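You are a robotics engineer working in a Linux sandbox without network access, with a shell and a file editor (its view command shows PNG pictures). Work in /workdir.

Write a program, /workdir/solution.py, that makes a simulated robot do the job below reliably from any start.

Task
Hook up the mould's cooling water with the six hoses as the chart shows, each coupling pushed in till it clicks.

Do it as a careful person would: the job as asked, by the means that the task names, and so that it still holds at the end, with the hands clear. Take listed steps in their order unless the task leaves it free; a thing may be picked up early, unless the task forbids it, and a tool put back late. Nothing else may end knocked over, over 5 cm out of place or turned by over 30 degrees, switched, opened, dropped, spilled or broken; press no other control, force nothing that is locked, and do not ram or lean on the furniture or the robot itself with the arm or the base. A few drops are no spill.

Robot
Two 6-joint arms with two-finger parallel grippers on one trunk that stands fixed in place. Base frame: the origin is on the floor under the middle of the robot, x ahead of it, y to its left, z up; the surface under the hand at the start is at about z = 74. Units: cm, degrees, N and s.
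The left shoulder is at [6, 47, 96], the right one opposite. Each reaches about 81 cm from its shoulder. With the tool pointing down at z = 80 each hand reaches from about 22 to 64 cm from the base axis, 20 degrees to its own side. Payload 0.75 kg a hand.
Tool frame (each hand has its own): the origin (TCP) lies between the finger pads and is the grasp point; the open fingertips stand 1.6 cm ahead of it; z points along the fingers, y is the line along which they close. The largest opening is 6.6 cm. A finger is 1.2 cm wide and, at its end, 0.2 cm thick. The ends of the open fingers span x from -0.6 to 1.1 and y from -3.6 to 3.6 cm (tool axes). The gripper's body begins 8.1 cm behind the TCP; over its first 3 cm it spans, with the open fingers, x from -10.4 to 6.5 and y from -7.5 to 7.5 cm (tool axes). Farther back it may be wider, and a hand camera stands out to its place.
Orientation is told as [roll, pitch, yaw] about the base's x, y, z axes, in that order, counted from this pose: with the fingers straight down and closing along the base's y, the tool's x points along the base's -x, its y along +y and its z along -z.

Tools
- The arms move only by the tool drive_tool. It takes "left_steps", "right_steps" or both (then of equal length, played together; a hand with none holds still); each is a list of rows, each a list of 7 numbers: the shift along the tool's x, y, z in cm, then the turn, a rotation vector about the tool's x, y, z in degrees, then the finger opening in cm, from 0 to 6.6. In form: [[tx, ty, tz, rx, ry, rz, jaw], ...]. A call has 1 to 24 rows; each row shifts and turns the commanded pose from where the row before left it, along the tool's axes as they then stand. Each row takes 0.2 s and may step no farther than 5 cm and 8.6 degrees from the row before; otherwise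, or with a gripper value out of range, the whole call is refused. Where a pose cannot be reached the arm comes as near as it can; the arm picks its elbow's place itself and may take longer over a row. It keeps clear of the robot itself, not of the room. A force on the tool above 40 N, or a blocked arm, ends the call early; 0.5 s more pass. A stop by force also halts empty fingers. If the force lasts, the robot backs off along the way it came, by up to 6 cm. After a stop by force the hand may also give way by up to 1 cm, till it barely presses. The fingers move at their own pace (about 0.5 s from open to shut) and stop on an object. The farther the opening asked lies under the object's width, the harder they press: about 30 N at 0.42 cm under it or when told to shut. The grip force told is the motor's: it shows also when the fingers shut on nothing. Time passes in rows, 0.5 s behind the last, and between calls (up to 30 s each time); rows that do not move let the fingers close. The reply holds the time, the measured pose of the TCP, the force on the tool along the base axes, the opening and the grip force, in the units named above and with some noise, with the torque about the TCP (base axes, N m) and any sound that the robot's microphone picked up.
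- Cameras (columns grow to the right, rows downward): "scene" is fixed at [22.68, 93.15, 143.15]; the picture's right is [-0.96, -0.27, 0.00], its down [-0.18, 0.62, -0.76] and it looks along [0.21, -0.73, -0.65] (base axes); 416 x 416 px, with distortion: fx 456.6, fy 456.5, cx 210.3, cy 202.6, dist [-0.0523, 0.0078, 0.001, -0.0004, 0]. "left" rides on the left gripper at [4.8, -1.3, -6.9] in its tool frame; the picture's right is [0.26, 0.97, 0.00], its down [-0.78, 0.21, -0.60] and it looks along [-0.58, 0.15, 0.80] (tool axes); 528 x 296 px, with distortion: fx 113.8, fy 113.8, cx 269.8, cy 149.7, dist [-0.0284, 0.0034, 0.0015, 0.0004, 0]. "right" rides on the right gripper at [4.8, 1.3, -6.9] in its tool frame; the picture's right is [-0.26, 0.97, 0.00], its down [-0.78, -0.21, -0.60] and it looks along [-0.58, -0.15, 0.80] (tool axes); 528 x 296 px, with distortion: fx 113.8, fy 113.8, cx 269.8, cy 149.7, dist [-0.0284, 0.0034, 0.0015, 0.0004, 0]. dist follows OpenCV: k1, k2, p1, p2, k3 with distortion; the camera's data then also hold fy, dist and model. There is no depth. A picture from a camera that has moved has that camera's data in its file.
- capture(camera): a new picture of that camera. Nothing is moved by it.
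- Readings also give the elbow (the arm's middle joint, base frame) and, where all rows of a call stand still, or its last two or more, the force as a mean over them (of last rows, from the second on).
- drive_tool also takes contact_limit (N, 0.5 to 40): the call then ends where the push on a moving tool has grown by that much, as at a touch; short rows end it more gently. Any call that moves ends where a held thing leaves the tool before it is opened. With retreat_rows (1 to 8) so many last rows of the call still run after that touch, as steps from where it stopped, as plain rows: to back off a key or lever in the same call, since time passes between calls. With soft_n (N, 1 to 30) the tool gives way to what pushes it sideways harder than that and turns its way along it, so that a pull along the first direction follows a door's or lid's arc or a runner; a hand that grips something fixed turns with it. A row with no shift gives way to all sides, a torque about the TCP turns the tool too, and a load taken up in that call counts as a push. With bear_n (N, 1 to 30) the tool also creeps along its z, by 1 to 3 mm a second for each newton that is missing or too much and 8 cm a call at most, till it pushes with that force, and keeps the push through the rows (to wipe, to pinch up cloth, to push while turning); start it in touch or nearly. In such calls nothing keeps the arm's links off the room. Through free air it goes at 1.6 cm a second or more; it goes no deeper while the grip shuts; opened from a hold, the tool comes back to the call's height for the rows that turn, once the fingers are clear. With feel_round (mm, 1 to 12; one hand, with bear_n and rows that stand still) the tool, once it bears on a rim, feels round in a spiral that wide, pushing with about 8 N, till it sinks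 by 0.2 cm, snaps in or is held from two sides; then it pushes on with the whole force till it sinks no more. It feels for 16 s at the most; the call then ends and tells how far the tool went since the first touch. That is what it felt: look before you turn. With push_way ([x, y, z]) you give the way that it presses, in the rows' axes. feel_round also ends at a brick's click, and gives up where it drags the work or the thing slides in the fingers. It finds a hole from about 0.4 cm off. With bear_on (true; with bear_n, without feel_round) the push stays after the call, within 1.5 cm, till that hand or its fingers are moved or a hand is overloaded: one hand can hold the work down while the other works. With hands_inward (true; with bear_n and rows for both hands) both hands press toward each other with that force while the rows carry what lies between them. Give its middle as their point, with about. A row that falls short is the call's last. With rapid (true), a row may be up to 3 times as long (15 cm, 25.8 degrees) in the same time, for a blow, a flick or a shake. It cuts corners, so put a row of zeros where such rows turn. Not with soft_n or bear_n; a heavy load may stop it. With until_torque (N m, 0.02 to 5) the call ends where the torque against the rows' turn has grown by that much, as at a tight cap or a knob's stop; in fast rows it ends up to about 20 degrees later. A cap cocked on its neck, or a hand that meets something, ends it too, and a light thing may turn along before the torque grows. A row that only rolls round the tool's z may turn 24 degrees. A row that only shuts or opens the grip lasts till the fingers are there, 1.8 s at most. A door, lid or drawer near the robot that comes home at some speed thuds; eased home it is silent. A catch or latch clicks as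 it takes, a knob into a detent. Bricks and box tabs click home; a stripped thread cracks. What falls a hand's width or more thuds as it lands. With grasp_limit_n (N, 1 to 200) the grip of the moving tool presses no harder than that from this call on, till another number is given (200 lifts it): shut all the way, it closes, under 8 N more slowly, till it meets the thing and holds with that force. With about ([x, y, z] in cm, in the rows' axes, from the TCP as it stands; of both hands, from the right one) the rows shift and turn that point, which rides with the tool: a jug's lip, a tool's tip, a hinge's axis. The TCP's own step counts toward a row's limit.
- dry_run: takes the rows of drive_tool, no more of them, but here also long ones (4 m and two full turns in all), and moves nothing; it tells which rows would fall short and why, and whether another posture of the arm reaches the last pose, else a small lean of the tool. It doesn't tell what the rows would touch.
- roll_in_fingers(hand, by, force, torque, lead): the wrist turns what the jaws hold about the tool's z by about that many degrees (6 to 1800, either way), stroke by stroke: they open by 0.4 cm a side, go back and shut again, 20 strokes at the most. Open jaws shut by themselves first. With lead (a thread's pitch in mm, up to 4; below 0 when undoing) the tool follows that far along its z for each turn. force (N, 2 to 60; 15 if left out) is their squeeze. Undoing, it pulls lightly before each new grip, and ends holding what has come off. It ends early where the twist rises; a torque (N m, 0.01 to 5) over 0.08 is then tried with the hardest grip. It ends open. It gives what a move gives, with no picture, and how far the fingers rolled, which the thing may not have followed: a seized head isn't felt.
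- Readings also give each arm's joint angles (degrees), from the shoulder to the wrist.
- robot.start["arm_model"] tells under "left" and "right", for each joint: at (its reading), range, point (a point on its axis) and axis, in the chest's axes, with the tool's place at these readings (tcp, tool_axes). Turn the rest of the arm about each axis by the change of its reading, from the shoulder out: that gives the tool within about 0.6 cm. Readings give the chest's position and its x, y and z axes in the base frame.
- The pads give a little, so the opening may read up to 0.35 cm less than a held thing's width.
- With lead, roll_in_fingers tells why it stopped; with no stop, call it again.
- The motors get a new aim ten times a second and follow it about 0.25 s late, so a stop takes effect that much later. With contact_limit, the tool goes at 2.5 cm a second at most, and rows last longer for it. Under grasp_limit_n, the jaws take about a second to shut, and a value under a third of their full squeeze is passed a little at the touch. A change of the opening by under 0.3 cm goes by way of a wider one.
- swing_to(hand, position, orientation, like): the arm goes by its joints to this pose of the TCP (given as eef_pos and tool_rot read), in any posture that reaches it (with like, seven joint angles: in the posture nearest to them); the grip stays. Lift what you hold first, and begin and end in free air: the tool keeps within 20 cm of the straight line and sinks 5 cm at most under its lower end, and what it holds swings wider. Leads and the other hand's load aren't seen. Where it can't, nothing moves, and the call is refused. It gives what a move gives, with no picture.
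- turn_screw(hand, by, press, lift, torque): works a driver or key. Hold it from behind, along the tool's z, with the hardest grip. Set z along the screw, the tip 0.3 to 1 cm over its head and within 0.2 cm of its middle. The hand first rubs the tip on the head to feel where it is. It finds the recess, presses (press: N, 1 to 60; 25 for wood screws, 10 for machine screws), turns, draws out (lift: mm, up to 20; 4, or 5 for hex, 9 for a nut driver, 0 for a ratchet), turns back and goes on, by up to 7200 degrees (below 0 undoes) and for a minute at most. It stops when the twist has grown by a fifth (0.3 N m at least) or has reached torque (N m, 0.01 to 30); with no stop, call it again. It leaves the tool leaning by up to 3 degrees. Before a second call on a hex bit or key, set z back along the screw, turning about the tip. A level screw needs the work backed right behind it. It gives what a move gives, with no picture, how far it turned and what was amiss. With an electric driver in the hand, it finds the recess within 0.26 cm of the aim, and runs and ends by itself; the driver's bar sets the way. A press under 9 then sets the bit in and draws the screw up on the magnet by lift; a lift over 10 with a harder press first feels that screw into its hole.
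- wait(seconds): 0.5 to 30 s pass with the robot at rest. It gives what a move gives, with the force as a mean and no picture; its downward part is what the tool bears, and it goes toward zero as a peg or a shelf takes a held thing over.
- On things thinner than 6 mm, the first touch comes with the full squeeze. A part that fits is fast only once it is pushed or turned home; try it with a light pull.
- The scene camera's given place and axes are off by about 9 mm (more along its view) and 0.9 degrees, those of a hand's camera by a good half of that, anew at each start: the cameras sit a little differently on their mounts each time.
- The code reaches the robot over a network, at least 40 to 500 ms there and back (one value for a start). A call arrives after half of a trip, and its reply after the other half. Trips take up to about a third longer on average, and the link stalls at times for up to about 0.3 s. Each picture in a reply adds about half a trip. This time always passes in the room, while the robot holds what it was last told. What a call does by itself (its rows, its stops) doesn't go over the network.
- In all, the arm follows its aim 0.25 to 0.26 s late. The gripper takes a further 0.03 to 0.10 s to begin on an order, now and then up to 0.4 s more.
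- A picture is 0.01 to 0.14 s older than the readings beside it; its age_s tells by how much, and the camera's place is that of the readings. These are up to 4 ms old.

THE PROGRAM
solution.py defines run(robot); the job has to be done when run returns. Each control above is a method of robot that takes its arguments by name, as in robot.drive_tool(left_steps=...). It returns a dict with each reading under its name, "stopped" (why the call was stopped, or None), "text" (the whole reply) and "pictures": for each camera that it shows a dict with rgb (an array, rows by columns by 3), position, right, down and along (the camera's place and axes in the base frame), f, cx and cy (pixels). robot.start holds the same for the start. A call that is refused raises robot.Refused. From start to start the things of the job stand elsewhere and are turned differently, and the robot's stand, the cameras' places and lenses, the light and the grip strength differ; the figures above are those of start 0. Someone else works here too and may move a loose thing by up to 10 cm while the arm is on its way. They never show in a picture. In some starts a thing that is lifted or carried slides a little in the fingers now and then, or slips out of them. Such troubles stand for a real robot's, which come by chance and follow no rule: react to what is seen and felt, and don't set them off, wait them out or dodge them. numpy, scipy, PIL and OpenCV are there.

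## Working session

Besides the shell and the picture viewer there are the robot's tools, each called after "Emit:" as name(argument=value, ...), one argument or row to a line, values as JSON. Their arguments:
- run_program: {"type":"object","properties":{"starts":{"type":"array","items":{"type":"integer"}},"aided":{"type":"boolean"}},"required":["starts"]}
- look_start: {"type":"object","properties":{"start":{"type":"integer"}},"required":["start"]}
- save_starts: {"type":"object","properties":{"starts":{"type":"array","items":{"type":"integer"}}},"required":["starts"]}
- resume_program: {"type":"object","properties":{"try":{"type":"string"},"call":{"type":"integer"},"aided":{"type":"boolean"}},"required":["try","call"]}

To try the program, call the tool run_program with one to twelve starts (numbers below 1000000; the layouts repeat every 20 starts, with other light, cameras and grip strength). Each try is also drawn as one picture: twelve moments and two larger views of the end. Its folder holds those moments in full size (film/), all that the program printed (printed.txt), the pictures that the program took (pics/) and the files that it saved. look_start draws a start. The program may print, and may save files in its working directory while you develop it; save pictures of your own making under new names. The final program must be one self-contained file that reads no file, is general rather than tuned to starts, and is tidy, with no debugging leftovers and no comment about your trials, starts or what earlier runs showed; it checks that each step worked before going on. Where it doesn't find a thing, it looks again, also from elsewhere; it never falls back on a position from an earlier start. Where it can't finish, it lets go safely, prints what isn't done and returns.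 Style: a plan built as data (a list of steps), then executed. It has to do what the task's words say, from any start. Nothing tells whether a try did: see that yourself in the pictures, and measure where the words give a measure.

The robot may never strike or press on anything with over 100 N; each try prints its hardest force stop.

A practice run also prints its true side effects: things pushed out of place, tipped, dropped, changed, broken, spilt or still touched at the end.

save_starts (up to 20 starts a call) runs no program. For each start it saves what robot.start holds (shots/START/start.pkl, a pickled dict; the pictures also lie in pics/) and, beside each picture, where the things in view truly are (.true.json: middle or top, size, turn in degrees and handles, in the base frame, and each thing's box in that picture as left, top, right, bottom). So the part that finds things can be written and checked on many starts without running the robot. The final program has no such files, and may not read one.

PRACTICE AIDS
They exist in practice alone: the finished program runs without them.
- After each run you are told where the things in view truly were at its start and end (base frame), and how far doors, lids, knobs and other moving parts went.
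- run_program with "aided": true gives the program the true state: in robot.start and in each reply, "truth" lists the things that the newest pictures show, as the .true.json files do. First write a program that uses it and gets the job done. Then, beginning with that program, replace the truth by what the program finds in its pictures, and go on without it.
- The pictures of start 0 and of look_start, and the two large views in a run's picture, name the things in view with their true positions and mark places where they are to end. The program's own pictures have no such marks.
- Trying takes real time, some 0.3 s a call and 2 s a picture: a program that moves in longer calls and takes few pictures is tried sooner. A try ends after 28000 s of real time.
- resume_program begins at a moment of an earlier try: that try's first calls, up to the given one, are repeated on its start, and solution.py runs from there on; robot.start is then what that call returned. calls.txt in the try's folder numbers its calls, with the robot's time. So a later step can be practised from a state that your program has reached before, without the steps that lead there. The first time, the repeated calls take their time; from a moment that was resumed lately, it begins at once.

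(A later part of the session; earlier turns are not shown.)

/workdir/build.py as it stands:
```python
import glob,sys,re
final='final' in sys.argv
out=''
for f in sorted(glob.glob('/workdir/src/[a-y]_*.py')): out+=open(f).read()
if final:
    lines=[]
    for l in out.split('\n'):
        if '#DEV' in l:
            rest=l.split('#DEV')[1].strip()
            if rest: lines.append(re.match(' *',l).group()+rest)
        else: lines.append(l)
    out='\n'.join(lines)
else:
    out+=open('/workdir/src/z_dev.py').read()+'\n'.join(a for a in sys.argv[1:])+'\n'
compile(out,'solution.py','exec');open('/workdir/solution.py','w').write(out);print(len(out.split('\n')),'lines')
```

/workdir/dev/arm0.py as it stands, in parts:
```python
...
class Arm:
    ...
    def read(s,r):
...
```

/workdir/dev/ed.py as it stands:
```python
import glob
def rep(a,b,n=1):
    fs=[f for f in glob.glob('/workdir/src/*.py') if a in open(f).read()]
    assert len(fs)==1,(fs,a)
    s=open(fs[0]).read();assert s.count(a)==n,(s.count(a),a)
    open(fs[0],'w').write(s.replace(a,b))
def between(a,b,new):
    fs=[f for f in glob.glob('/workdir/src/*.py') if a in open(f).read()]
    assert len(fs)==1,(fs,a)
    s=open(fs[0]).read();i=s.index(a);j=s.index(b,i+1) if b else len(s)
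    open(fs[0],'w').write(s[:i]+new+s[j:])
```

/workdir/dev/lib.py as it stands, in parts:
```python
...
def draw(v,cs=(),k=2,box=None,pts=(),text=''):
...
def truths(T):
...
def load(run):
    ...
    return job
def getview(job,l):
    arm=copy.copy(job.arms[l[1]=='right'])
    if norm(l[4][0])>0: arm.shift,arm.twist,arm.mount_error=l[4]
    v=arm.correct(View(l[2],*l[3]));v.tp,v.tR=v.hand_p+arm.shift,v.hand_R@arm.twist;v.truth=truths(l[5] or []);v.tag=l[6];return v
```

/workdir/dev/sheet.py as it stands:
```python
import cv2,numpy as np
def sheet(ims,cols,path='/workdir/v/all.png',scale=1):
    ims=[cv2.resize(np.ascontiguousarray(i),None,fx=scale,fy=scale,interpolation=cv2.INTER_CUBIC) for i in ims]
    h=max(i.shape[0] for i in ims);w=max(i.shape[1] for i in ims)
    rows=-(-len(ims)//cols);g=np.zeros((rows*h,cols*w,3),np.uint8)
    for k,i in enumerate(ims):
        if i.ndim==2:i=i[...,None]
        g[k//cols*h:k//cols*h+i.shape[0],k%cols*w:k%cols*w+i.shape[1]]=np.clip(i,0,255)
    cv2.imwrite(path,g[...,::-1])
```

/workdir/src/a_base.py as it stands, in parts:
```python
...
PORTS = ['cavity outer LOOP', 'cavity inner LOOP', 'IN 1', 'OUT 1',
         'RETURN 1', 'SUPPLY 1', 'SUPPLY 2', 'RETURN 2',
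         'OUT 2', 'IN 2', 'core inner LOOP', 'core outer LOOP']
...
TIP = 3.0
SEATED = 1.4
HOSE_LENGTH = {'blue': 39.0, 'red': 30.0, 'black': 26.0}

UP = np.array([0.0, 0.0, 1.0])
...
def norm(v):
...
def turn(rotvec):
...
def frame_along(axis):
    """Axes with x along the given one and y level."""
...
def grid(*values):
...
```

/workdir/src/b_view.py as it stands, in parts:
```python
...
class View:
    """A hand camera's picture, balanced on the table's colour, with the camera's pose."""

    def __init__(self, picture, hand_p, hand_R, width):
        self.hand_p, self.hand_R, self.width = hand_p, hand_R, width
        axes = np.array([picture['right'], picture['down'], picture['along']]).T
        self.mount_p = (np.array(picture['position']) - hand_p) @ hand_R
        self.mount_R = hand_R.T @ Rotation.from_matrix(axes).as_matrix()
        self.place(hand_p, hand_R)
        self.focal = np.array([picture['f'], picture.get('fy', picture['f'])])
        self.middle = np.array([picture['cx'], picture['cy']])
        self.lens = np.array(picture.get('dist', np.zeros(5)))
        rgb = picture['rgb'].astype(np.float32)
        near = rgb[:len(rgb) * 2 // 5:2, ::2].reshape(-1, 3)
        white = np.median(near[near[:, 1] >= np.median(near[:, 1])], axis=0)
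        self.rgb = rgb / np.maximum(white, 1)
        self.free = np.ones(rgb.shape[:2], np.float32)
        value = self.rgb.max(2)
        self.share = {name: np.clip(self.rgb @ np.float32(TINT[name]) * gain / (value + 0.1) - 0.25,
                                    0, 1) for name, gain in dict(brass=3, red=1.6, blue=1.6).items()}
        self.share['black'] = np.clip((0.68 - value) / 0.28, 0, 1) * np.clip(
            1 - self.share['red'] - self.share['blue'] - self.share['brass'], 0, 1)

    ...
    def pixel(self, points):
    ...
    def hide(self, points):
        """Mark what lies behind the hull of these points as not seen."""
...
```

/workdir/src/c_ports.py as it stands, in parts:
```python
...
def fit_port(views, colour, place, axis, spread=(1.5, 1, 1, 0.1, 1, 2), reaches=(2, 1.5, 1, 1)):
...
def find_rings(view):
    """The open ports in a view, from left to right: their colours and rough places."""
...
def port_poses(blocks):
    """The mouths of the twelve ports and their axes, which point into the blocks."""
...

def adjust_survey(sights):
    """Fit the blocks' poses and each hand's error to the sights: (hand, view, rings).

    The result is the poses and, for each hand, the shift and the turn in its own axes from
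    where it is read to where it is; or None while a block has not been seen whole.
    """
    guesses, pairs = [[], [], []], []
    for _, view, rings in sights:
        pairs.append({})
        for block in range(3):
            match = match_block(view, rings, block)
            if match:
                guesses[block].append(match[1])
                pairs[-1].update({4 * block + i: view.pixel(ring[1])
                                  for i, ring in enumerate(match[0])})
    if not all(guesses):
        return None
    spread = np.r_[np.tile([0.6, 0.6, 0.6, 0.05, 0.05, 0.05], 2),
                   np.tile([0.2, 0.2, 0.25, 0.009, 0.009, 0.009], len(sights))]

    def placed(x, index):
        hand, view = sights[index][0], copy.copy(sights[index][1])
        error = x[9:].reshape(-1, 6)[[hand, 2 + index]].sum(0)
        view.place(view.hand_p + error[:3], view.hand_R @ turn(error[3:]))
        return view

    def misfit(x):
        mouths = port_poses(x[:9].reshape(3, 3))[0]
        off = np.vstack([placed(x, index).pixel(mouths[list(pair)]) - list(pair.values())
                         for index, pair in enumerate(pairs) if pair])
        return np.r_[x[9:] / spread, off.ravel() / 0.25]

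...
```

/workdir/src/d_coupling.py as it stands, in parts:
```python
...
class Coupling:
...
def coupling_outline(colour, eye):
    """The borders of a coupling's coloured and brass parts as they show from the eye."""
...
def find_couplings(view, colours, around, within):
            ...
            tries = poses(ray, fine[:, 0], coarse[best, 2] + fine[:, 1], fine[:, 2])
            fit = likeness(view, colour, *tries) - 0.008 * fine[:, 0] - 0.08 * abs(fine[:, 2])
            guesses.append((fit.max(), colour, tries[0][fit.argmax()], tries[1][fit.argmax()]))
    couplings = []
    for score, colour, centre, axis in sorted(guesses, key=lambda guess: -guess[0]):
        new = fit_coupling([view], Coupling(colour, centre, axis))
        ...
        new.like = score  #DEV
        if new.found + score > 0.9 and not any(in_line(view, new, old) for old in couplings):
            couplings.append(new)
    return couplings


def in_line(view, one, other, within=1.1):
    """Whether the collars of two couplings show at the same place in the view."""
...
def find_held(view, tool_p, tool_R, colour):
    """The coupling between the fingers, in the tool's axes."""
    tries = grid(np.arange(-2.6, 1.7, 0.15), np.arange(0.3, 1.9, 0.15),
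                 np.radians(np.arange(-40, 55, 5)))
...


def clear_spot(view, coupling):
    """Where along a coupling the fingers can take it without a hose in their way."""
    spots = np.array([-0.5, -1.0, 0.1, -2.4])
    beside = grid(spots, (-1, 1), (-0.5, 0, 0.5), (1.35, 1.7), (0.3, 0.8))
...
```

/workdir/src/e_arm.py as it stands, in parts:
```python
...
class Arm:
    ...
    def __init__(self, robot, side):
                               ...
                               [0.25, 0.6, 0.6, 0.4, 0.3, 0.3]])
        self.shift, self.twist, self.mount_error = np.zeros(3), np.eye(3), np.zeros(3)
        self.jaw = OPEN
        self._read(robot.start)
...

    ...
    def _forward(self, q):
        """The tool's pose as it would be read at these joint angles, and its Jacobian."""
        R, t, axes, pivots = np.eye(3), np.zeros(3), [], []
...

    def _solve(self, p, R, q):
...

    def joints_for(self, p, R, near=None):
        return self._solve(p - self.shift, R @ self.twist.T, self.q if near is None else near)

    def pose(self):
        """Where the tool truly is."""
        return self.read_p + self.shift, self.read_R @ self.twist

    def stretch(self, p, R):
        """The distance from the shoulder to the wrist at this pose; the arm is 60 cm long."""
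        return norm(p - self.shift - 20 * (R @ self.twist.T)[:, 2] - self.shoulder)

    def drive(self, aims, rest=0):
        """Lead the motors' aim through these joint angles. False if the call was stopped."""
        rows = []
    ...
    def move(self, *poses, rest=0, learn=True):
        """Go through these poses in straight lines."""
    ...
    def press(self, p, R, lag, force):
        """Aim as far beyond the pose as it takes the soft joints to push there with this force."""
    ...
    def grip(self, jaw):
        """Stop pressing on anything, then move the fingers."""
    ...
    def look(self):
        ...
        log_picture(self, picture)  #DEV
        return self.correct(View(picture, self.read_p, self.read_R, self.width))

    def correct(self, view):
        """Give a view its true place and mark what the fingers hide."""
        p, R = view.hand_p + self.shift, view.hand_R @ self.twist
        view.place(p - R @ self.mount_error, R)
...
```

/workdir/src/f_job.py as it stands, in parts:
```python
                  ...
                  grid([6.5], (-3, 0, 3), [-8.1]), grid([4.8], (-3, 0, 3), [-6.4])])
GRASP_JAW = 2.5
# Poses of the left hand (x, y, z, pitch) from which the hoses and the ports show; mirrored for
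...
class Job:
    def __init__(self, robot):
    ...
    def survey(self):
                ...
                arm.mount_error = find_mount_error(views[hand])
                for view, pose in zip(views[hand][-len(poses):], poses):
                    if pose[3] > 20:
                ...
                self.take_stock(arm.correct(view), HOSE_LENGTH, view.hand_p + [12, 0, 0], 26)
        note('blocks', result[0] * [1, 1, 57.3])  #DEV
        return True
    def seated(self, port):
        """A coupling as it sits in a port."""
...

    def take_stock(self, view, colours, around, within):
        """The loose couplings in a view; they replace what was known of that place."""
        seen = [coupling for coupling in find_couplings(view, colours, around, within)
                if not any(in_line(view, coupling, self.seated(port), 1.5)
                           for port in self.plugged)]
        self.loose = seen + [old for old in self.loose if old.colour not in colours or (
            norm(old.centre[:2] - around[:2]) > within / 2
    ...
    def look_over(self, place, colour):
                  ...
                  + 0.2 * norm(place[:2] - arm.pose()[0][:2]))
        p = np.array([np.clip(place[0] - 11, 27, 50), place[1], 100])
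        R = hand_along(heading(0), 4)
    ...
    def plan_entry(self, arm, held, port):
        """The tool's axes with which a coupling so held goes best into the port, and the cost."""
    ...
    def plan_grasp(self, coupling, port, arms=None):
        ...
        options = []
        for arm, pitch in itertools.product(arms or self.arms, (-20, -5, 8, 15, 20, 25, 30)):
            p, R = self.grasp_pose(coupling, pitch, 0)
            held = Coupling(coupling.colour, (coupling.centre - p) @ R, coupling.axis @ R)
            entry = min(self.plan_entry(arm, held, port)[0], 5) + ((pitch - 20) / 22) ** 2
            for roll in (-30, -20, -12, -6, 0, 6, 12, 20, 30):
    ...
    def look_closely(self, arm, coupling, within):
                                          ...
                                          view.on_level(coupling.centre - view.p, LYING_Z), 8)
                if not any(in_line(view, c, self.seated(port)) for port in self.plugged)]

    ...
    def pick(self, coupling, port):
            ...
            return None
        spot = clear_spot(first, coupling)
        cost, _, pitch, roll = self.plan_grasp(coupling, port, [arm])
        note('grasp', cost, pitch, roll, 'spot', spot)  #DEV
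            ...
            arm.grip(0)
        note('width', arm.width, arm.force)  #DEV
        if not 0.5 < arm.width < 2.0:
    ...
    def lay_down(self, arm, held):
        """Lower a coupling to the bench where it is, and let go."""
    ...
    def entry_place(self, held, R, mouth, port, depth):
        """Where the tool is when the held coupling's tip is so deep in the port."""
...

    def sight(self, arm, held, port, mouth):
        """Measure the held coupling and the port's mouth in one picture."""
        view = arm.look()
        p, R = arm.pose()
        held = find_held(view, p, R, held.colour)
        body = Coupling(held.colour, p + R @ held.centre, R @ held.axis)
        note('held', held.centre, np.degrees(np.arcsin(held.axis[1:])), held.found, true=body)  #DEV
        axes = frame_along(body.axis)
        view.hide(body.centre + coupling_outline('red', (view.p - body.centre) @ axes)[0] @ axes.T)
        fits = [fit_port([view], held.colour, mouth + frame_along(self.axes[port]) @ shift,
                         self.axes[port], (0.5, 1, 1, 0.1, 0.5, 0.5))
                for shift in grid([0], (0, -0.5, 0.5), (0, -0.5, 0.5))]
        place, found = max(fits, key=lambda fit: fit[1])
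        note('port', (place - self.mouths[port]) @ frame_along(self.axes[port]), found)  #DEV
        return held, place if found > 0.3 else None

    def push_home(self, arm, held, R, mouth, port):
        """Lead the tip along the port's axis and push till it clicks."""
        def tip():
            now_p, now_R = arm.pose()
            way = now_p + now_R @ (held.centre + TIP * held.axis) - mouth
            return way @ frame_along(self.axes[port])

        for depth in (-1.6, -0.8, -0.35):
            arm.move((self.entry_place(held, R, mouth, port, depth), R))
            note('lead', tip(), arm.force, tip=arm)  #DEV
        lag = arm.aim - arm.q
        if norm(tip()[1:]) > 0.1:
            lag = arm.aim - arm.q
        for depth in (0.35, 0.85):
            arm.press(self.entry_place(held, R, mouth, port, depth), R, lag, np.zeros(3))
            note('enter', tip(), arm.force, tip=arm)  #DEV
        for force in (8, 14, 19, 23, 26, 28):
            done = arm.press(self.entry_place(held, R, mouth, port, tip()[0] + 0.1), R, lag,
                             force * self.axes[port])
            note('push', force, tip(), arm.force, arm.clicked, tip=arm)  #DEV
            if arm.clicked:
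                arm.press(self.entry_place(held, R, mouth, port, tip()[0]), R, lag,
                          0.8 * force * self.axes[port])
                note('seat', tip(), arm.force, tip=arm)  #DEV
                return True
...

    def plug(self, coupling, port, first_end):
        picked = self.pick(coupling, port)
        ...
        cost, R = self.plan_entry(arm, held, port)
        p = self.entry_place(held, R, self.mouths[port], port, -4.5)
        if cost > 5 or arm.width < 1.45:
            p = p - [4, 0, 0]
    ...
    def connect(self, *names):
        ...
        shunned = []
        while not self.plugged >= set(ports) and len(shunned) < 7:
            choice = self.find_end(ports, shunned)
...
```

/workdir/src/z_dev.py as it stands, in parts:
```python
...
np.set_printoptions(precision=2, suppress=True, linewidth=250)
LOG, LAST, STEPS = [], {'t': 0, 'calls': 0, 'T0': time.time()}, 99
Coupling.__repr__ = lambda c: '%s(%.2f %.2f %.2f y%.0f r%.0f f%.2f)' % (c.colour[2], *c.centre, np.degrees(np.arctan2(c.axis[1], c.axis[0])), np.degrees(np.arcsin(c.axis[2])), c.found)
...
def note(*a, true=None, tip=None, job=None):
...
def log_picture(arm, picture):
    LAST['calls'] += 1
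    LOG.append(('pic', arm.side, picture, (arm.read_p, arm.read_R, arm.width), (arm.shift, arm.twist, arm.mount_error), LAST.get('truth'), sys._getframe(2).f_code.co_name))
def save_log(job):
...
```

```bash
cd /workdir/dev && python3 - <<'E'
from ed import *
# joint offsets
between("    def __init__(self, picture, hand_p, hand_R, width):","        axes = np.array([picture['right']","""    def __init__(self, picture, hand_p, hand_R, joints, width):
        self.joints, self.width = joints, width
""")
rep("""        self.shift, self.twist, self.mount_error = np.zeros(3), np.eye(3), np.zeros(3)
""","""        self.offset, self.mount_error = np.zeros(6), np.zeros(3)
""")
between("    def joints_for(","    def drive(",'''    def joints_for(self, p, R, near=None):
        """What the joints read when the tool truly has this pose."""
        return self._solve(p, R, (self.q if near is None else near) + self.offset) - self.offset

    def pose(self, q=None):
        """Where the tool truly is, now or at these readings of the joints."""
        return self._forward((self.q if q is None else q) + self.offset)[:2]

    def stretch(self, p, R):
        """The distance from the shoulder to the wrist at this pose; the arm is 60 cm long."""
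        return norm(p - 20 * R[:, 2] - self.shoulder)

''')
rep('"""The tool\'s pose as it would be read at these joint angles, and its Jacobian."""','"""The tool\'s pose at these joint angles, and its Jacobian."""')
rep("View(picture, self.read_p, self.read_R, self.width)","View(picture, self.read_p, self.read_R, self.q, self.width)")
rep("p, R = view.hand_p + self.shift, view.hand_R @ self.twist","p, R = self.pose(view.joints)")
between("def adjust_survey(sights):","    guesses, pairs","""def adjust_survey(arms, sights):
    \"\"\"Fit the blocks' poses and the errors of the arms to the sights: (hand, view, rings).

    The result is the poses and, for each arm, how far its joints are from their readings; or
    None while a block has not been seen whole.
    \"\"\"
""")
between("    spread = np.r_[np.tile([0.6","    def misfit","""    spread = np.r_[np.tile(np.radians([0.7, 0.7, 0.7, 2, 2, 2]), 2),
                   np.tile([0.2, 0.2, 0.2, 0.006, 0.006, 0.006], 2),
                   np.tile([0.1, 0.1, 0.1, 0.003, 0.003, 0.003], len(sights))]

    def placed(x, index):
        \"\"\"A view with the errors of its arm's joints, of its camera, and its own.\"\"\"
        hand, view = sights[index][0], copy.copy(sights[index][1])
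        errors = x[9:].reshape(-1, 6)
        p, R = arms[hand].pose(view.joints + errors[hand])
        error = errors[2 + hand] + errors[4 + index]
        view.place(p + R @ (error[:3] - arms[hand].mount_error), R @ turn(error[3:]))
        return view

""")
between("                for view, pose in zip(views[hand][-len(poses):], poses):","        note('blocks'","""                sights += [(hand, arm.correct(view), find_rings(view))
                           for view, pose in zip(views[hand][-len(poses):], poses) if pose[3] > 20]
            result = adjust_survey(self.arms, sights)
            if result:
                break
        if not result:
            return False
        self.mouths, self.axes = port_poses(result[0])
        for arm, offset, own in zip(self.arms, result[1], views):
            arm.offset = offset
            note('hand', arm.mount_error, np.degrees(offset))  #DEV
            for view in map(arm.correct, own[:2]):
                self.take_stock(view, HOSE_LENGTH, view.p + [17, 0, 0], 26)
""")
between("                if not any(in_line(view, coupling, self.seated(port), 1.5)","        self.loose = seen","""                if not self.is_port(view, coupling)]
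""")
rep("""    def take_stock(""",'''    def is_port(self, view, coupling):
        """Whether what shows as a coupling is an empty port, or sits in one for good."""
        return any(in_line(view, coupling, self.seated(port), 1.3)
                   and (port in self.plugged or coupling.axis @ self.axes[port] < 0.8)
                   for port in range(len(PORTS)))

    def take_stock(''')
rep("if not any(in_line(view, c, self.seated(port)) for port in self.plugged)]","if not self.is_port(view, c)]")
rep("new.found + score > 0.9 and","new.found + score > 0.95 and")
rep("np.clip(place[0] - 11, 27, 50)","np.clip(place[0] - 9, 27, 52)")
rep("(arm.read_p, arm.read_R, arm.width), (arm.shift, arm.twist, arm.mount_error)","(arm.read_p, arm.read_R, arm.q, arm.width), (arm.offset, arm.mount_error)")
# grip options
rep("(-20, -5, 8, 15, 20, 25, 30)","(-20, -5, 5, 10, 15, 20, 25, 30)")
rep("((pitch - 20) / 22) ** 2","((pitch - 12) / 20) ** 2")
rep("        spot = clear_spot(first, coupling)\n","        spot = FERRULE if ALWAYS else clear_spot(first, coupling)\n")
rep("SEATED = 1.4\n","FERRULE = -2.65\nSEATED = 1.4\n")
rep("np.array([-0.5, -1.0, 0.1, -2.4])","np.array([-0.7, -1.2, 0.1, FERRULE])")
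rep("np.arange(-2.6, 1.7, 0.15)","np.arange(-3.3, 1.7, 0.15)")
rep("if cost > 5 or arm.width < 1.45:","if cost > 5 or arm.width < 1.0:")
between("    def sight(","    def plug(",'''    def sight(self, arm, held, port, mouth):
        """Measure the held coupling and the port's mouth in one picture."""
        view = arm.look()
        p, R = arm.pose()
        held = find_held(view, p, R, held.colour)
        body = Coupling(held.colour, p + R @ held.centre, R @ held.axis)
        note('held', held.centre, np.degrees(np.arcsin(held.axis[1:])), held.found, body, true=body)  #DEV
        axes = frame_along(body.axis)
        view.hide(body.centre + coupling_outline('red', (view.p - body.centre) @ axes)[0] @ axes.T)
        fits = [fit_port([view], held.colour, mouth + frame_along(self.axes[port]) @ shift,
                         self.axes[port], (0.5, 1, 1, 0.1, 0.5, 0.5))
                for shift in grid([0], (0, -0.5, 0.5), (0, -0.5, 0.5))]
        place, found = max(fits, key=lambda fit: fit[1])
        note('port', (place - self.mouths[port]) @ frame_along(self.axes[port]), found, place)  #DEV
        return held, place if found > 0.3 else None

    def tip_place(self, arm, held, mouth, port):
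        """Where the held coupling's tip is: its depth in the port, to the left and up."""
        p, R = arm.pose()
        return (p + R @ (held.centre + TIP * held.axis) - mouth) @ frame_along(self.axes[port])

    def lead_in(self, arm, held, R, mouth, port):
        """Lead the tip along the port's axis into its mouth. The result is the joints' lag."""
        for depth in (-1.6, -0.8, -0.35):
            arm.move((self.entry_place(held, R, mouth, port, depth), R))
            note('lead', self.tip_place(arm, held, mouth, port), arm.force, tip=arm)  #DEV
        lag = arm.aim - arm.q
        for depth in (0.35, 0.85):
            arm.press(self.entry_place(held, R, mouth, port, depth), R, lag, np.zeros(3))
            note('enter', self.tip_place(arm, held, mouth, port), arm.force, tip=arm)  #DEV
        return lag

    def push_home(self, arm, held, R, mouth, port, lag):
        """Push harder and harder, till the coupling clicks or the fingers slide along it."""
        def push(force):
            depth = self.tip_place(arm, held, mouth, port)[0]
            done = arm.press(self.entry_place(held, R, mouth, port, depth + 0.1), R, lag,
                             force * self.axes[port])
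            note('push', force, self.tip_place(arm, held, mouth, port), arm.force, arm.clicked, tip=arm)  #DEV
            return done

        deepest = 1.9 if arm.width > 1.4 else 2.8
        for force in (8, 14, 19, 23, 26, 28, 28):
            done = push(force)
            if arm.clicked:
                push(0.7 * force)
                return True
            if not done or not 0.45 < self.tip_place(arm, held, mouth, port)[0] < deepest:
                break
        return False

    def push_shoulder(self, arm, held, R, mouth, port, lag):
        """Grip a coupling that hangs in its port behind the sleeve, and push against that."""
        grip_at = ([0.3, 0, 1] - held.centre) @ held.axis
        arm.grip(GRASP_JAW)
        arm.move((self.entry_place(held, R, mouth, port, 0.85 + FERRULE - grip_at) - 0.45 * UP, R))
        arm.grip(0)
        note('regrip', arm.force, tip=arm)  #DEV
        held = find_held(arm.look(), *arm.pose(), held.colour)
        note('held', held.centre, np.degrees(np.arcsin(held.axis[1:])), held.found, self.tip_place(arm, held, mouth, port))  #DEV
        if arm.width < 1.0 or norm(self.tip_place(arm, held, mouth, port) - [0.85, 0, 0]) > 0.8:
            return False
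        R = turn(np.cross(R @ held.axis, self.axes[port])) @ R
        return self.push_home(arm, held, R, mouth, port, lag)

    def insert(self, arm, held, port):
        """Plug the coupling that is held in front of the port. If it fails, lay it down."""
        mouth = self.mouths[port]
        for nudge in (0, 0.15, -0.15):
            for distance in (2.8, None):
                if arm.width < 0.5:
                    arm.grip(GRASP_JAW)
                    return False
                held, seen = self.sight(arm, held, port, mouth)
                cost, best_R = self.plan_entry(arm, held, port)
                note('entry', cost)  #DEV
                if held.found < 0.4 or cost > 5 or (seen is None and not distance):
                    self.lay_down(arm, held)
                    return False
                mouth = mouth if seen is None else seen
                if distance:
                    R = best_R
                    p = self.entry_place(held, R, mouth, port, -distance) + arm.peep(R)
                    arm.move((p - self.axes[port], R), (p, R), rest=1)
            aim = (arm, held, R, mouth + nudge * UP, port)
            lag = self.lead_in(*aim)
            if self.push_home(*aim, lag) or (self.tip_place(arm, held, mouth, port)[0] > 1.5
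                                             and arm.width > 1.4
                                             and self.push_shoulder(*aim, lag)):
                arm.grip(0)
                arm.grip(GRASP_JAW)
                note('released', arm.force, tip=arm)  #DEV
                return True
            arm.move((self.entry_place(held, R, mouth, port, -1), R),
                     (self.entry_place(held, R, mouth, port, -4.5) + arm.peep(R), R),
                     rest=1, learn=False)
        self.lay_down(arm, held)
        return False

''')
rep("p = self.entry_place(held, R, self.mouths[port], port, -4.5)\n","p = self.entry_place(held, R, self.mouths[port], port, -4.5) + arm.peep(R)\n")
rep("    def drive(",'''    def peep(self, R):
        """The step aside that lets the camera see between the fingers what was right ahead."""
        return -0.8 * (1.3 * self.sign + self.mount_error[1]) * R[:, 1]

    def drive(''')
rep("LOG, LAST, STEPS = ","ALWAYS = False\nLOG, LAST, STEPS = ")
rep("note('width', arm.width, arm.force)","note('width', arm.width, arm.force, LOG[-1][5][arm.side + '_grip_force'] if LOG[-1][0] == 'move' else '')")
s=open('lib.py').read()
s=s[:s.index('def getview')]+'''def getview(job,l):
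    arm=job.arms[l[1]=='right']
    v=arm.correct(View(l[2],*l[3]));v.tp,v.tR=arm.pose(v.joints);v.truth=truths(l[5] or []);v.tag=l[6];v.arm=arm;return v
'''
open('lib.py','w').write(s)
E
cd .. && python3 build.py STEPS=2 ALWAYS=True && grep -n "shift\b" src/f_job.py | head; sed -i 's/len(shunned) < 7/len(shunned) < TRIES/' src/f_job.py; sed -i 's/^GRASP_JAW = 2.5/GRASP_JAW = 2.5\nTRIES = 7/' src/f_job.py; python3 build.py STEPS=3 ALWAYS=True TRIES=2
```

```text
1256 lines
110:        places += [places[0] + shift for shift in ([-4, 9, 0], [-4, -9, 0], [7, 0, 0])]
315:        fits = [fit_port([view], held.colour, mouth + frame_along(self.axes[port]) @ shift,
317:                for shift in grid([0], (0, -0.5, 0.5), (0, -0.5, 0.5))]
1258 lines
```

Emit:
run_program(
  starts=[0,7,18,3],
  aided=true,
)

```text
start 0: the program ran to its end; ended at 169 s after 119 calls; force stops 0; side effects: none; picture: runs/013_start0/film.png
truly, at the start (base frame, cm): black hose middle [46.5, 57.3, 74.6]; hose coupling middle [56.1, 57.3, 74.9], turned -112.0 degrees; hose coupling middle [53.4, 50.6, 74.9], turned -112.0 degrees; red hose middle [34.3, 38.8, 74.6]; hose coupling middle [44.6, 39.0, 74.9], turned -109.0 degrees; hose coupling middle [42.2, 32.2, 74.9], turned -109.0 degrees; blue hose middle [33.0, 19.2, 74.6]; hose coupling middle [45.4, 17.9, 74.9], turned -113.0 degrees; hose coupling middle [42.7, 11.3, 74.9], turned -113.0 degrees; blue hose middle [26.4, 3.1, 74.6]; hose coupling middle [38.8, 4.0, 74.9], turned -103.0 degrees; hose coupling middle [37.3, -3.0, 74.9], turned -102.0 degrees; red hose middle [29.7, -9.9, 74.6]; hose coupling middle [39.8, -8.4, 74.9], turned -102.0 degrees; hose coupling middle [38.4, -15.4, 74.9], turned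 -102.0 degrees; black hose middle [33.9, -29.4, 74.6]
truly, at the end (base frame, cm): black hose middle [46.5, 57.3, 74.6]; hose coupling middle [56.1, 57.3, 74.9], turned -112.0 degrees; hose coupling middle [53.4, 50.6, 74.9], turned -112.0 degrees; red hose middle [37.3, 20.8, 75.0]; hose coupling middle [47.8, 22.9, 74.9], turned -99.0 degrees; hose coupling middle [45.6, 14.3, 75.0], turned -106.0 degrees; blue hose middle [33.2, 13.4, 74.6]; hose coupling middle [44.7, 17.8, 74.9], turned -87.0 degrees; hose coupling middle [45.5, 11.2, 74.9], turned -84.0 degrees; blue hose middle [32.9, 3.3, 74.6]; hose coupling middle [45.5, 5.6, 74.9], turned -97.0 degrees; hose coupling middle [43.5, -4.1, 74.9], turned -108.0 degrees; red hose middle [29.7, -9.9, 74.6]; hose coupling middle [39.8, -8.4, 74.9], turned -102.0 degrees; hose coupling middle [38.4, -15.4, 74.9], turned -102.0 degrees; black hose middle [33.9, -29.4, 74.6]
Not connected: cavity outer LOOP, cavity inner LOOP, IN 1, OUT 1, RETURN 1, SUPPLY 1, SUPPLY 2, RETURN 2, OUT 2, IN 2, core inner LOOP, core outer LOOP

start 7: the program ran to its end; ended at 285 s after 247 calls; force stops 4, the hardest at 40 N; side effects: none; picture: runs/013_start7/film.png
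truly, at the start (base frame, cm): black hose middle [52.2, 34.9, 74.6]; hose coupling middle [59.6, 41.0, 74.9], turned -73.0 degrees; hose coupling middle [61.7, 34.2, 74.9], turned -72.0 degrees; red hose middle [37.1, 14.5, 74.6]; hose coupling middle [47.3, 16.0, 74.9], turned -102.0 degrees; hose coupling middle [45.8, 9.0, 74.9], turned -102.0 degrees; blue hose middle [32.1, -0.5, 74.6]; hose coupling middle [44.6, -0.2, 74.9], turned -106.0 degrees; hose coupling middle [42.6, -7.2, 74.9], turned -106.0 degrees; blue hose middle [34.4, -18.7, 74.6]; hose coupling middle [46.4, -15.3, 74.9], turned -91.0 degrees; hose coupling middle [46.3, -22.5, 74.9], turned -91.0 degrees; red hose middle [27.8, -30.1, 74.6]; hose coupling middle [36.2, -24.2, 74.9], turned -76.0 degrees; hose coupling middle [38.0, -31.2, 74.9], turned -76.0 degrees; black hose middle [34.7, -44.1, 74.6]
truly, at the end (base frame, cm): black hose middle [52.2, 34.9, 74.6]; hose coupling middle [59.6, 41.0, 74.9], turned -73.0 degrees; hose coupling middle [61.7, 34.2, 74.9], turned -72.0 degrees; red hose middle [35.4, 5.1, 74.6]; hose coupling middle [45.1, 7.5, 74.9], turned -96.0 degrees; hose coupling middle [44.9, 2.5, 74.9], turned -85.0 degrees; blue hose middle [38.5, -3.0, 74.6]; hose coupling middle [50.4, 0.6, 74.9], turned -90.0 degrees; hose coupling middle [50.6, -6.9, 74.9], turned -92.0 degrees; blue hose middle [41.8, -14.8, 75.9]; hose coupling middle [56.4, -12.1, 78.1], turned -90.0 degrees; hose coupling middle [46.3, -28.5, 74.9], turned -143.0 degrees; red hose middle [27.7, -30.1, 74.6]; hose coupling middle [36.2, -24.2, 74.9], turned -76.0 degrees; hose coupling middle [38.0, -31.2, 74.9], turned -76.0 degrees; black hose middle [34.7, -44.1, 74.6]
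Not connected: cavity outer LOOP, cavity inner LOOP, IN 1, OUT 1, RETURN 1, SUPPLY 1, RETURN 2, OUT 2, IN 2, core inner LOOP, core outer LOOP

start 18: the program ran to its end; ended at 382 s after 297 calls; force stops 2, the hardest at 40 N; side effects: none; picture: runs/013_start18/film.png
truly, at the start (base frame, cm): black hose middle [52.2, 50.5, 74.6]; hose coupling middle [61.6, 48.7, 74.9], turned -123.0 degrees; hose coupling middle [57.7, 42.6, 74.9], turned -123.0 degrees; red hose middle [32.9, 28.6, 74.6]; hose coupling middle [42.5, 32.4, 74.9], turned -89.0 degrees; hose coupling middle [42.6, 25.2, 74.9], turned -89.0 degrees; blue hose middle [31.1, 14.1, 74.6]; hose coupling middle [43.5, 15.0, 74.9], turned -103.0 degrees; hose coupling middle [41.9, 7.9, 74.9], turned -103.0 degrees; blue hose middle [33.8, 2.2, 74.6]; hose coupling middle [46.2, 1.6, 74.9], turned -110.0 degrees; hose coupling middle [43.8, -5.2, 74.9], turned -110.0 degrees; red hose middle [39.8, -13.5, 74.6]; hose coupling middle [50.1, -13.5, 74.9], turned -111.0 degrees; hose coupling middle [47.6, -20.2, 74.9], turned -111.0 degrees; black hose middle [30.3, -26.4, 74.6]
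truly, at the end (base frame, cm): black hose middle [52.2, 50.5, 74.6]; hose coupling middle [61.6, 48.7, 74.9], turned -123.0 degrees; hose coupling middle [57.7, 42.6, 74.9], turned -123.0 degrees; red hose middle [35.2, 16.1, 75.1]; hose coupling middle [45.4, 19.0, 74.9], turned -95.0 degrees; hose coupling middle [44.1, 10.1, 75.1], turned -103.0 degrees; blue hose middle [36.0, 13.6, 74.6]; hose coupling middle [47.9, 14.9, 74.9], turned -98.0 degrees; hose coupling middle [47.8, 12.7, 74.9], turned -80.0 degrees; blue hose middle [44.0, -4.4, 77.0]; hose coupling middle [56.4, 2.8, 78.2], turned -89.0 degrees; hose coupling middle [54.7, -13.0, 78.2], turned -95.0 degrees; red hose middle [39.8, -13.5, 74.6]; hose coupling middle [50.1, -13.6, 74.9], turned -111.0 degrees; black hose middle [30.3, -26.4, 74.6]; hose coupling middle [39.7, -28.1, 74.9], turned -122.0 degrees
Not connected: cavity outer LOOP, cavity inner LOOP, IN 1, OUT 1, RETURN 1, SUPPLY 1, RETURN 2, OUT 2, core inner LOOP, core outer LOOP

start 3: the program ran to its end; ended at 362 s after 317 calls; force stops 1, the hardest at 40 N; side effects: none; picture: runs/013_start3/film.png
truly, at the start (base frame, cm): black hose middle [42.5, 46.8, 74.6]; hose coupling middle [51.7, 49.6, 74.9], turned -96.0 degrees; hose coupling middle [51.0, 42.4, 74.9], turned -95.0 degrees; red hose middle [30.2, 17.5, 74.6]; hose coupling middle [39.4, 22.2, 74.9], turned -84.0 degrees; hose coupling middle [40.2, 15.0, 74.9], turned -84.0 degrees; blue hose middle [26.6, 8.5, 74.6]; hose coupling middle [38.9, 10.5, 74.9], turned -98.0 degrees; hose coupling middle [38.0, 3.4, 74.9], turned -98.0 degrees; blue hose middle [27.8, -3.0, 74.6]; hose coupling middle [40.3, -3.0, 74.9], turned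 -107.0 degrees; hose coupling middle [38.2, -9.9, 74.9], turned -107.0 degrees; red hose middle [36.9, -15.2, 74.6]; hose coupling middle [46.9, -12.6, 74.9], turned -96.0 degrees; hose coupling middle [46.1, -19.8, 74.9], turned -96.0 degrees; black hose middle [37.6, -35.0, 74.6]
truly, at the end (base frame, cm): black hose middle [42.5, 46.8, 74.6]; hose coupling middle [51.7, 49.6, 74.9], turned -96.0 degrees; hose coupling middle [51.0, 42.4, 74.9], turned -95.0 degrees; red hose middle [37.0, 7.0, 75.4]; hose coupling middle [45.6, 12.4, 74.9], turned -78.0 degrees; hose coupling middle [47.2, 5.6, 75.1], turned -76.0 degrees; blue hose middle [39.2, 5.0, 75.9]; hose coupling middle [50.7, 9.7, 74.9], turned -84.0 degrees; hose coupling middle [51.4, 2.1, 78.2], turned -91.0 degrees; blue hose middle [36.0, -0.6, 74.6]; hose coupling middle [48.4, -0.5, 74.9], turned -108.0 degrees; hose coupling middle [46.4, -7.7, 74.9], turned -108.0 degrees; red hose middle [38.1, -14.8, 74.6]; hose coupling middle [48.3, -14.4, 74.9], turned -107.0 degrees; hose coupling middle [46.5, -20.2, 74.9], turned -102.0 degrees; black hose middle [37.6, -35.0, 74.6]
Not connected: cavity outer LOOP, cavity inner LOOP, IN 1, OUT 1, RETURN 1, SUPPLY 2, RETURN 2, OUT 2, IN 2, core inner LOOP, core outer LOOP
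```

```bash
cd /workdir/runs && grep -E "===|width|held|port |FAILED|EXTRA|down" 013_start0/notes.txt | cut -c1-200 | head -30; echo; grep -vE "doubt|choices|both" 013_start18/notes.txt | cut -c1-180 | sed -n 5,60p
```

```text
46 c25 p10 === plug 5 u(42.84 11.05 74.69 y-22 r-5 f0.70)
53 c31 p12 down [-0.01  0.08 -0.03] [ 1.2 -0.3  3.1]
54 c32 p12 width 1.11 [-0.5  0.5  1. ] 30.00
58 c34 p13 held [-2.6   0.13  1.66] [0.33 4.52] 0.40 u(46.13 10.74 77.82 y1 r6 f1.00) TRUE u(45.70 10.90 77.90 y0 r3 f1.00)
58 c34 p13 port [-0.1  -0.07  0.21] 0.42 [53.06 11.7  78.41]
60 c36 p14 held [-2.61  0.15  1.68] [0.24 4.2 ] 0.39 u(47.41 10.43 78.42 y-1 r1 f1.00) TRUE u(46.90 10.50 78.50 y-1 r-3 f1.00)
60 c36 p14 port [0.09 0.02 0.15] 0.64 [53.25 11.78 78.35]
62 c38 p14 FAILED 5
66 c41 p15 === plug 5 u(48.08 10.70 73.73 y8 r24 f0.67)
74 c47 p17 down [ 0.13 -0.04  0.18] [ 2.3 -1.4  2.3]
75 c48 p17 width 1.10 [-2.5  3.5 -1. ] 30.20
79 c50 p18 held [-2.33  0.28  1.92] [ 2.99 10.55] 0.37 u(45.88 10.84 77.63 y3 r-0 f1.00) TRUE u(45.50 10.90 77.80 y1 r0 f1.00)
79 c50 p18 port [-0.12 -0.06  0.22] 0.40 [53.04 11.71 78.42]
82 c52 p18 FAILED 5
86 c55 p19 === plug 6 u(38.36 3.57 75.71 y-11 r-5 f0.68)
92 c61 p21 down [0.04 0.12 0.01] [ 1.7 -2.1  2.4]
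94 c62 p21 width 1.09 [-2.4  4.4 -1.4] 29.80
98 c64 p22 held [-2.45  0.12  1.95] [-0.57 11.93] 0.41 u(45.90 6.68 77.74 y-1 r3 f1.00) TRUE u(45.60 6.80 77.80 y-1 r1 f1.00)
98 c64 p22 port [-0.1  -0.12  0.16] 0.35 [53.06  7.45 78.36]
99 c66 p23 held [-2.55  0.14  1.99] [-0.25 11.76] 0.40 u(47.29 6.13 78.21 y1 r-0 f1.00) TRUE u(46.90 6.20 78.30 y0 r-3 f1.00)
99 c66 p23 port [ 0.04 -0.03  0.15] 0.54 [53.2   7.54 78.35]
102 c68 p23 FAILED 6
106 c71 p24 === plug 6 u(46.04 4.66 75.84 y-9 r-2 f0.65)
114 c78 p26 down [ 0.   -0.08  0.09] [-6.3  7.5  2.6]
115 c79 p26 width 1.08 [-2.7  3.7  1. ] 29.70
119 c81 p27 held [-2.34  0.25  1.98] [ 2.69 11.44] 0.37 u(45.66 6.43 77.76 y2 r3 f1.00) TRUE u(45.60 6.50 77.80 y0 r4 f1.00)
119 c81 p27 port [-0.01 -0.04  0.13] 0.46 [53.15  7.53 78.33]
121 c83 p27 FAILED 6
126 c86 p28 === plug 3 d(44.82 39.02 74.69 y-18 r-4 f0.76)
133 c92 p30 down [ 0.01  0.01 -0.01] [ 0.8 -0.8  3.3]

48 c24 p10 === plug 6 u(45.52 1.74 74.88 y-19 r-2 f0.70)
48 c24 p10 grasp 1.02 left 20 0
58 c27 p11 hover u(45.24 1.87 75.24 y-19 r-4 f0.86) TRUE u(46.20 1.60 74.90 y-20 r0 f1.00)
58 c27 p11 grasp 0.87 20 0 spot -2.65
60 c29 p12 near u(45.07 1.89 75.29 y-19 r-4 f0.84) TRUE u(46.20 1.60 74.90 y-20 r0 f1.00)
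64 c32 p12 down [ 0.13 -0.15  0.19] [-2.9  3.4  2.9]
65 c33 p12 width 0.01 [ 2.  -2.3  2.7] 18.10
67 c34 p12 FAILED 6
71 c37 p13 === plug 6 u(45.29 -0.66 74.84 y-29 r-3 f0.72)
71 c37 p13 grasp 0.95 left 25 0
75 c39 p14 hover u(45.01 -0.42 75.29 y-29 r-4 f0.89) TRUE u(46.00 -0.80 74.90 y-30 r0 f1.00)
75 c39 p14 grasp 0.89 25 0 spot -2.65
77 c41 p15 near u(45.04 -0.42 75.11 y-30 r-2 f0.74) TRUE u(46.00 -0.80 74.90 y-30 r0 f1.00)
79 c43 p15 down [-0.21  0.04 -0.07] [-5.9  6.8  2.9]
81 c44 p15 width 1.08 [-4.   5.9  0.3] 23.50
86 c46 p16 held [-3.16  0.07  2.44] [-0.19 17.15] 0.58 u(50.91 2.46 78.28 y2 r7 f1.00) TRUE u(50.90 2.10 78.50 y1 r10 f1.00)
86 c46 p16 port [ 0.05  0.14 -0.01] 0.53 [57.43  3.18 78.19]
86 c46 p16 entry 0.36
88 c48 p17 held [-3.17  0.09  2.46] [-0.26 16.99] 0.58 u(51.70 2.16 78.44 y-0 r0 f1.00) TRUE u(51.70 1.80 78.70 y0 r3 f1.00)
88 c48 p17 port [-0.01  0.14 -0.04] 0.62 [57.38  3.18 78.16]
88 c48 p17 entry 0.37
90 c49 p17 lead [-1.75 -0.05 -0.04] [-9.2  7.9  1.8] w1.08 TIP [55.7   2.8  78.56] y0 r3
90 c50 p17 lead [-0.78  0.02  0.09] [-9.1  8.7  1.2] w1.08 TIP [56.6   2.8  78.76] y0 r3
91 c51 p17 lead [-0.39  0.01 -0.09] [-9.9  9.7  0.8] w1.08 TIP [57.    2.85 78.56] y1 r3
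92 c52 p17 enter [0.33 0.04 0.01] [-10.3   8.7   0.4] w1.08 TIP [57.8   2.95 78.66] y1 r3
93 c53 p17 enter [ 0.6  -0.06 -0.22] [-11.9  10.    1. ] w1.08 TIP [57.98  2.75 78.71] y1 r6
94 c54 p17 push 8 [ 0.63 -0.07 -0.24] [-16.7   9.1   0.7] False w1.09 TIP [57.98  2.8  78.77] y2 r7
95 c55 p17 push 14 [ 0.64 -0.08 -0.27] [-18.8   5.7   0.9] False w1.09 TIP [57.98  2.8  78.77] y2 r7
96 c56 p17 push 19 [ 0.77 -0.02 -0.21] [-11.5  -3.4  -0.1] False w1.09 TIP [57.98  2.75 78.77] y1 r7
97 c57 p17 push 23 [ 1.1   0.21 -0.06] [-23.4   6.7   0.2] False w1.17 TIP [57.98  2.8  78.71] y0 r6
98 c58 p17 push 26 [1.32 0.14 0.16] [-33.5  11.5   0.4] False w1.11 TIP [57.99  2.85 78.81] y1 r4
99 c59 p17 push 28 [1.35 0.11 0.02] [-35.9  11.7   0.7] False w1.11 TIP [57.99  2.75 78.76] y1 r5
100 c60 p17 push 28 [1.35 0.09 0.  ] [-36.2  12.6   1. ] False w1.11 TIP [57.99  2.75 78.76] y1 r5
102 c62 p18 held [-2.02  0.03  1.85] [-0.19  8.29] 0.49 u(48.66 2.40 77.94 y2 r8 f1.00) TRUE u(49.30 2.10 78.00 y2 r6 f1.00)
102 c62 p18 port [-0.03  0.13  0.04] 0.68 [57.35  3.16 78.24]
102 c62 p18 entry 1.06
104 c64 p19 held [-1.91 -0.02  1.76] [-0.14  9.98] 0.49 u(51.42 2.41 78.66 y0 r-2 f1.00) TRUE u(52.20 2.10 78.70 y0 r-2 f1.00)
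104 c64 p19 port [-0.25  0.17  0.09] 0.67 [57.14  3.21 78.29]
104 c64 p19 entry 0.94
106 c65 p19 lead [-1.47  0.03 -0.01] [-10.1   8.6   0.2] w1.1 TIP [56.4  2.9 78.4] y0 r-2
107 c66 p19 lead [-0.8  -0.06 -0.02] [-10.    8.    1.1] w1.1 TIP [57.1  2.8 78.4] y0 r-2
108 c67 p19 lead [-0.34 -0.   -0.04] [-10.3   9.4   0.7] w1.1 TIP [57.5  2.9 78.4] y0 r-2
108 c68 p19 enter [ 0.11 -0.16 -0.06] [-13.8  10.1   1.5] w1.1 TIP [58.    2.65 78.4 ] y-1 r-2
109 c69 p19 enter [ 0.11 -0.45 -0.4 ] [-18.5  12.8   1.8] w1.11 TIP [58.    2.5  78.25] y0 r-1
110 c70 p19 push 8 [ 0.13  0.03 -1.44] [ 5.1 -9.4 -0.8] False w1.1 TIP [58.   2.9 77.2] y0 r0
112 c72 p20 held [-1.82 -0.    1.58] [-0.37  8.57] 0.51 u(49.56 2.59 77.80 y0 r-1 f1.00) TRUE u(50.40 2.30 77.70 y0 r0 f1.00)
112 c72 p20 port [-0.43  0.2   0.18] 0.76 [56.96  3.23 78.38]
112 c72 p20 entry 1.10
114 c74 p21 held [-1.98  0.03  1.7 ] [-0.45  7.53] 0.54 u(51.42 2.67 78.28 y1 r1 f1.00) TRUE u(52.10 2.30 78.30 y1 r1 f1.00)
114 c74 p21 port [-0.42  0.21  0.16] 0.82 [56.97  3.25 78.36]
114 c74 p21 entry 1.15
116 c75 p21 lead [-1.55  0.02  0.01] [-10.    8.4   1. ] w1.1 TIP [56.1   2.95 78.25] y1 r1
116 c76 p21 lead [-0.92 -0.05 -0.03] [-10.7   7.9   0.6] w1.1 TIP [56.8   2.85 78.25] y1 r1
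118 c77 p21 lead [-0.42 -0.11 -0.05] [-9.1  8.1  1.6] w1.1 TIP [57.2   2.85 78.2 ] y1 r0
118 c78 p21 enter [ 0.37 -0.13  0.04] [-9.8 10.   0.9] w1.1 TIP [58.    2.75 78.35] y1 r1
120 c79 p21 enter [ 0.66 -0.02 -0.08] [-14.7  11.8   0.8] w1.1 TIP [58.3   2.85 78.25] y1 r1
```

```bash
cd /workdir/dev && cat > t12.py <<'E'
from lib import *
ims=[]
for a in sys.argv[1:]:
    run,i,col=a.split(':');L,job,P=load(run);v=getview(job,P[int(i)])
    h=find_held(v,v.tp,v.tR,col);c=Coupling(col,v.tp+v.tR@h.centre,v.tR@h.axis,h.found)
    u=np.array([527.5,295.5])-v.pixel(c.centre);box=(u[1]-55,u[1]+45,u[0]-40,u[0]+40)
    ims+=[draw(v,[],4,box,text=a),draw(v,[c],4,box)]
sheet(ims,4)
E
python3 t12.py 013_0:14:blue 013_18:17:blue 013_18:19:blue 013_0:31:red
```

```text
(no output)
```

View /workdir/v/all.png

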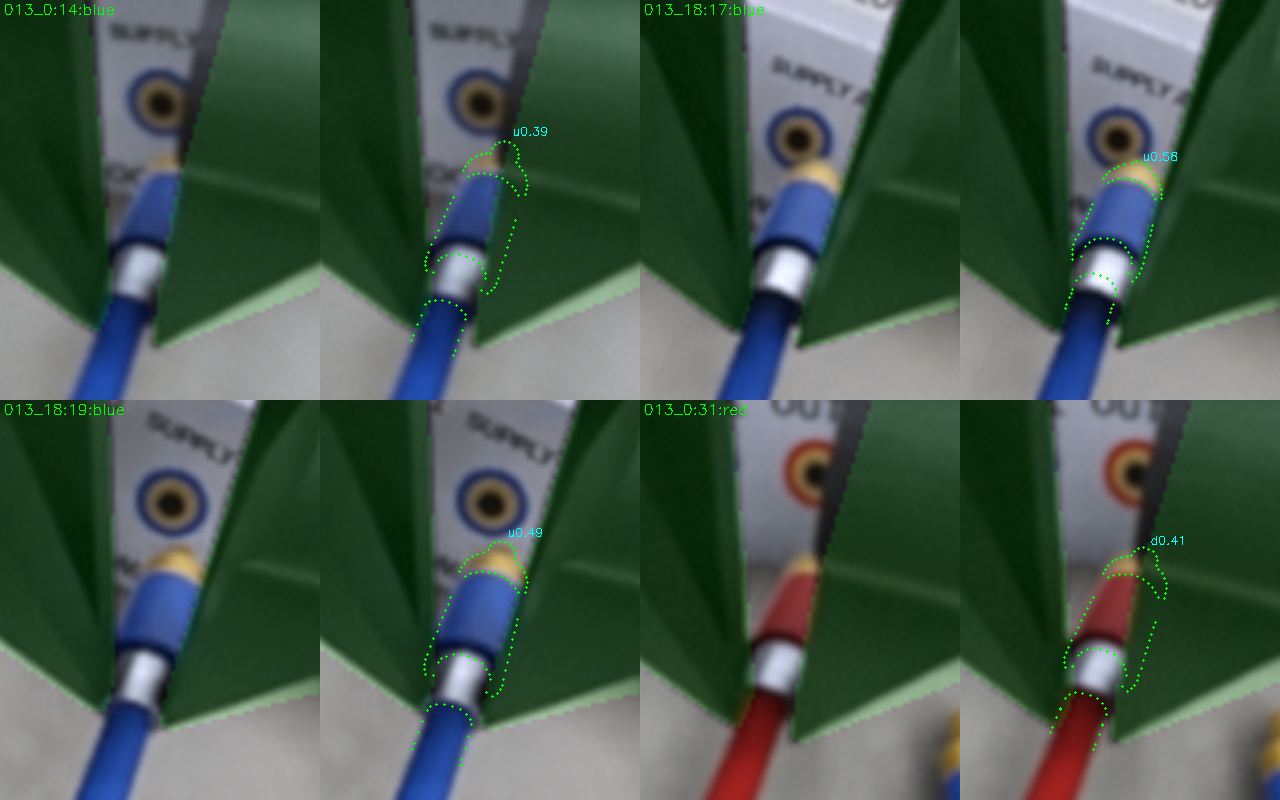

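```bash
cd /workdir/dev && python3 - <<'E'
from ed import *
rep("spot = FERRULE if ALWAYS else clear_spot","spot = clear_spot")
rep("if cost > 5 or arm.width < 1.0:","if cost > 5 or arm.width < 1.45:")
rep("ALWAYS = False\n","")
E
cd .. && python3 build.py STEPS=3 TRIES=2
```

```text
1256 lines
```

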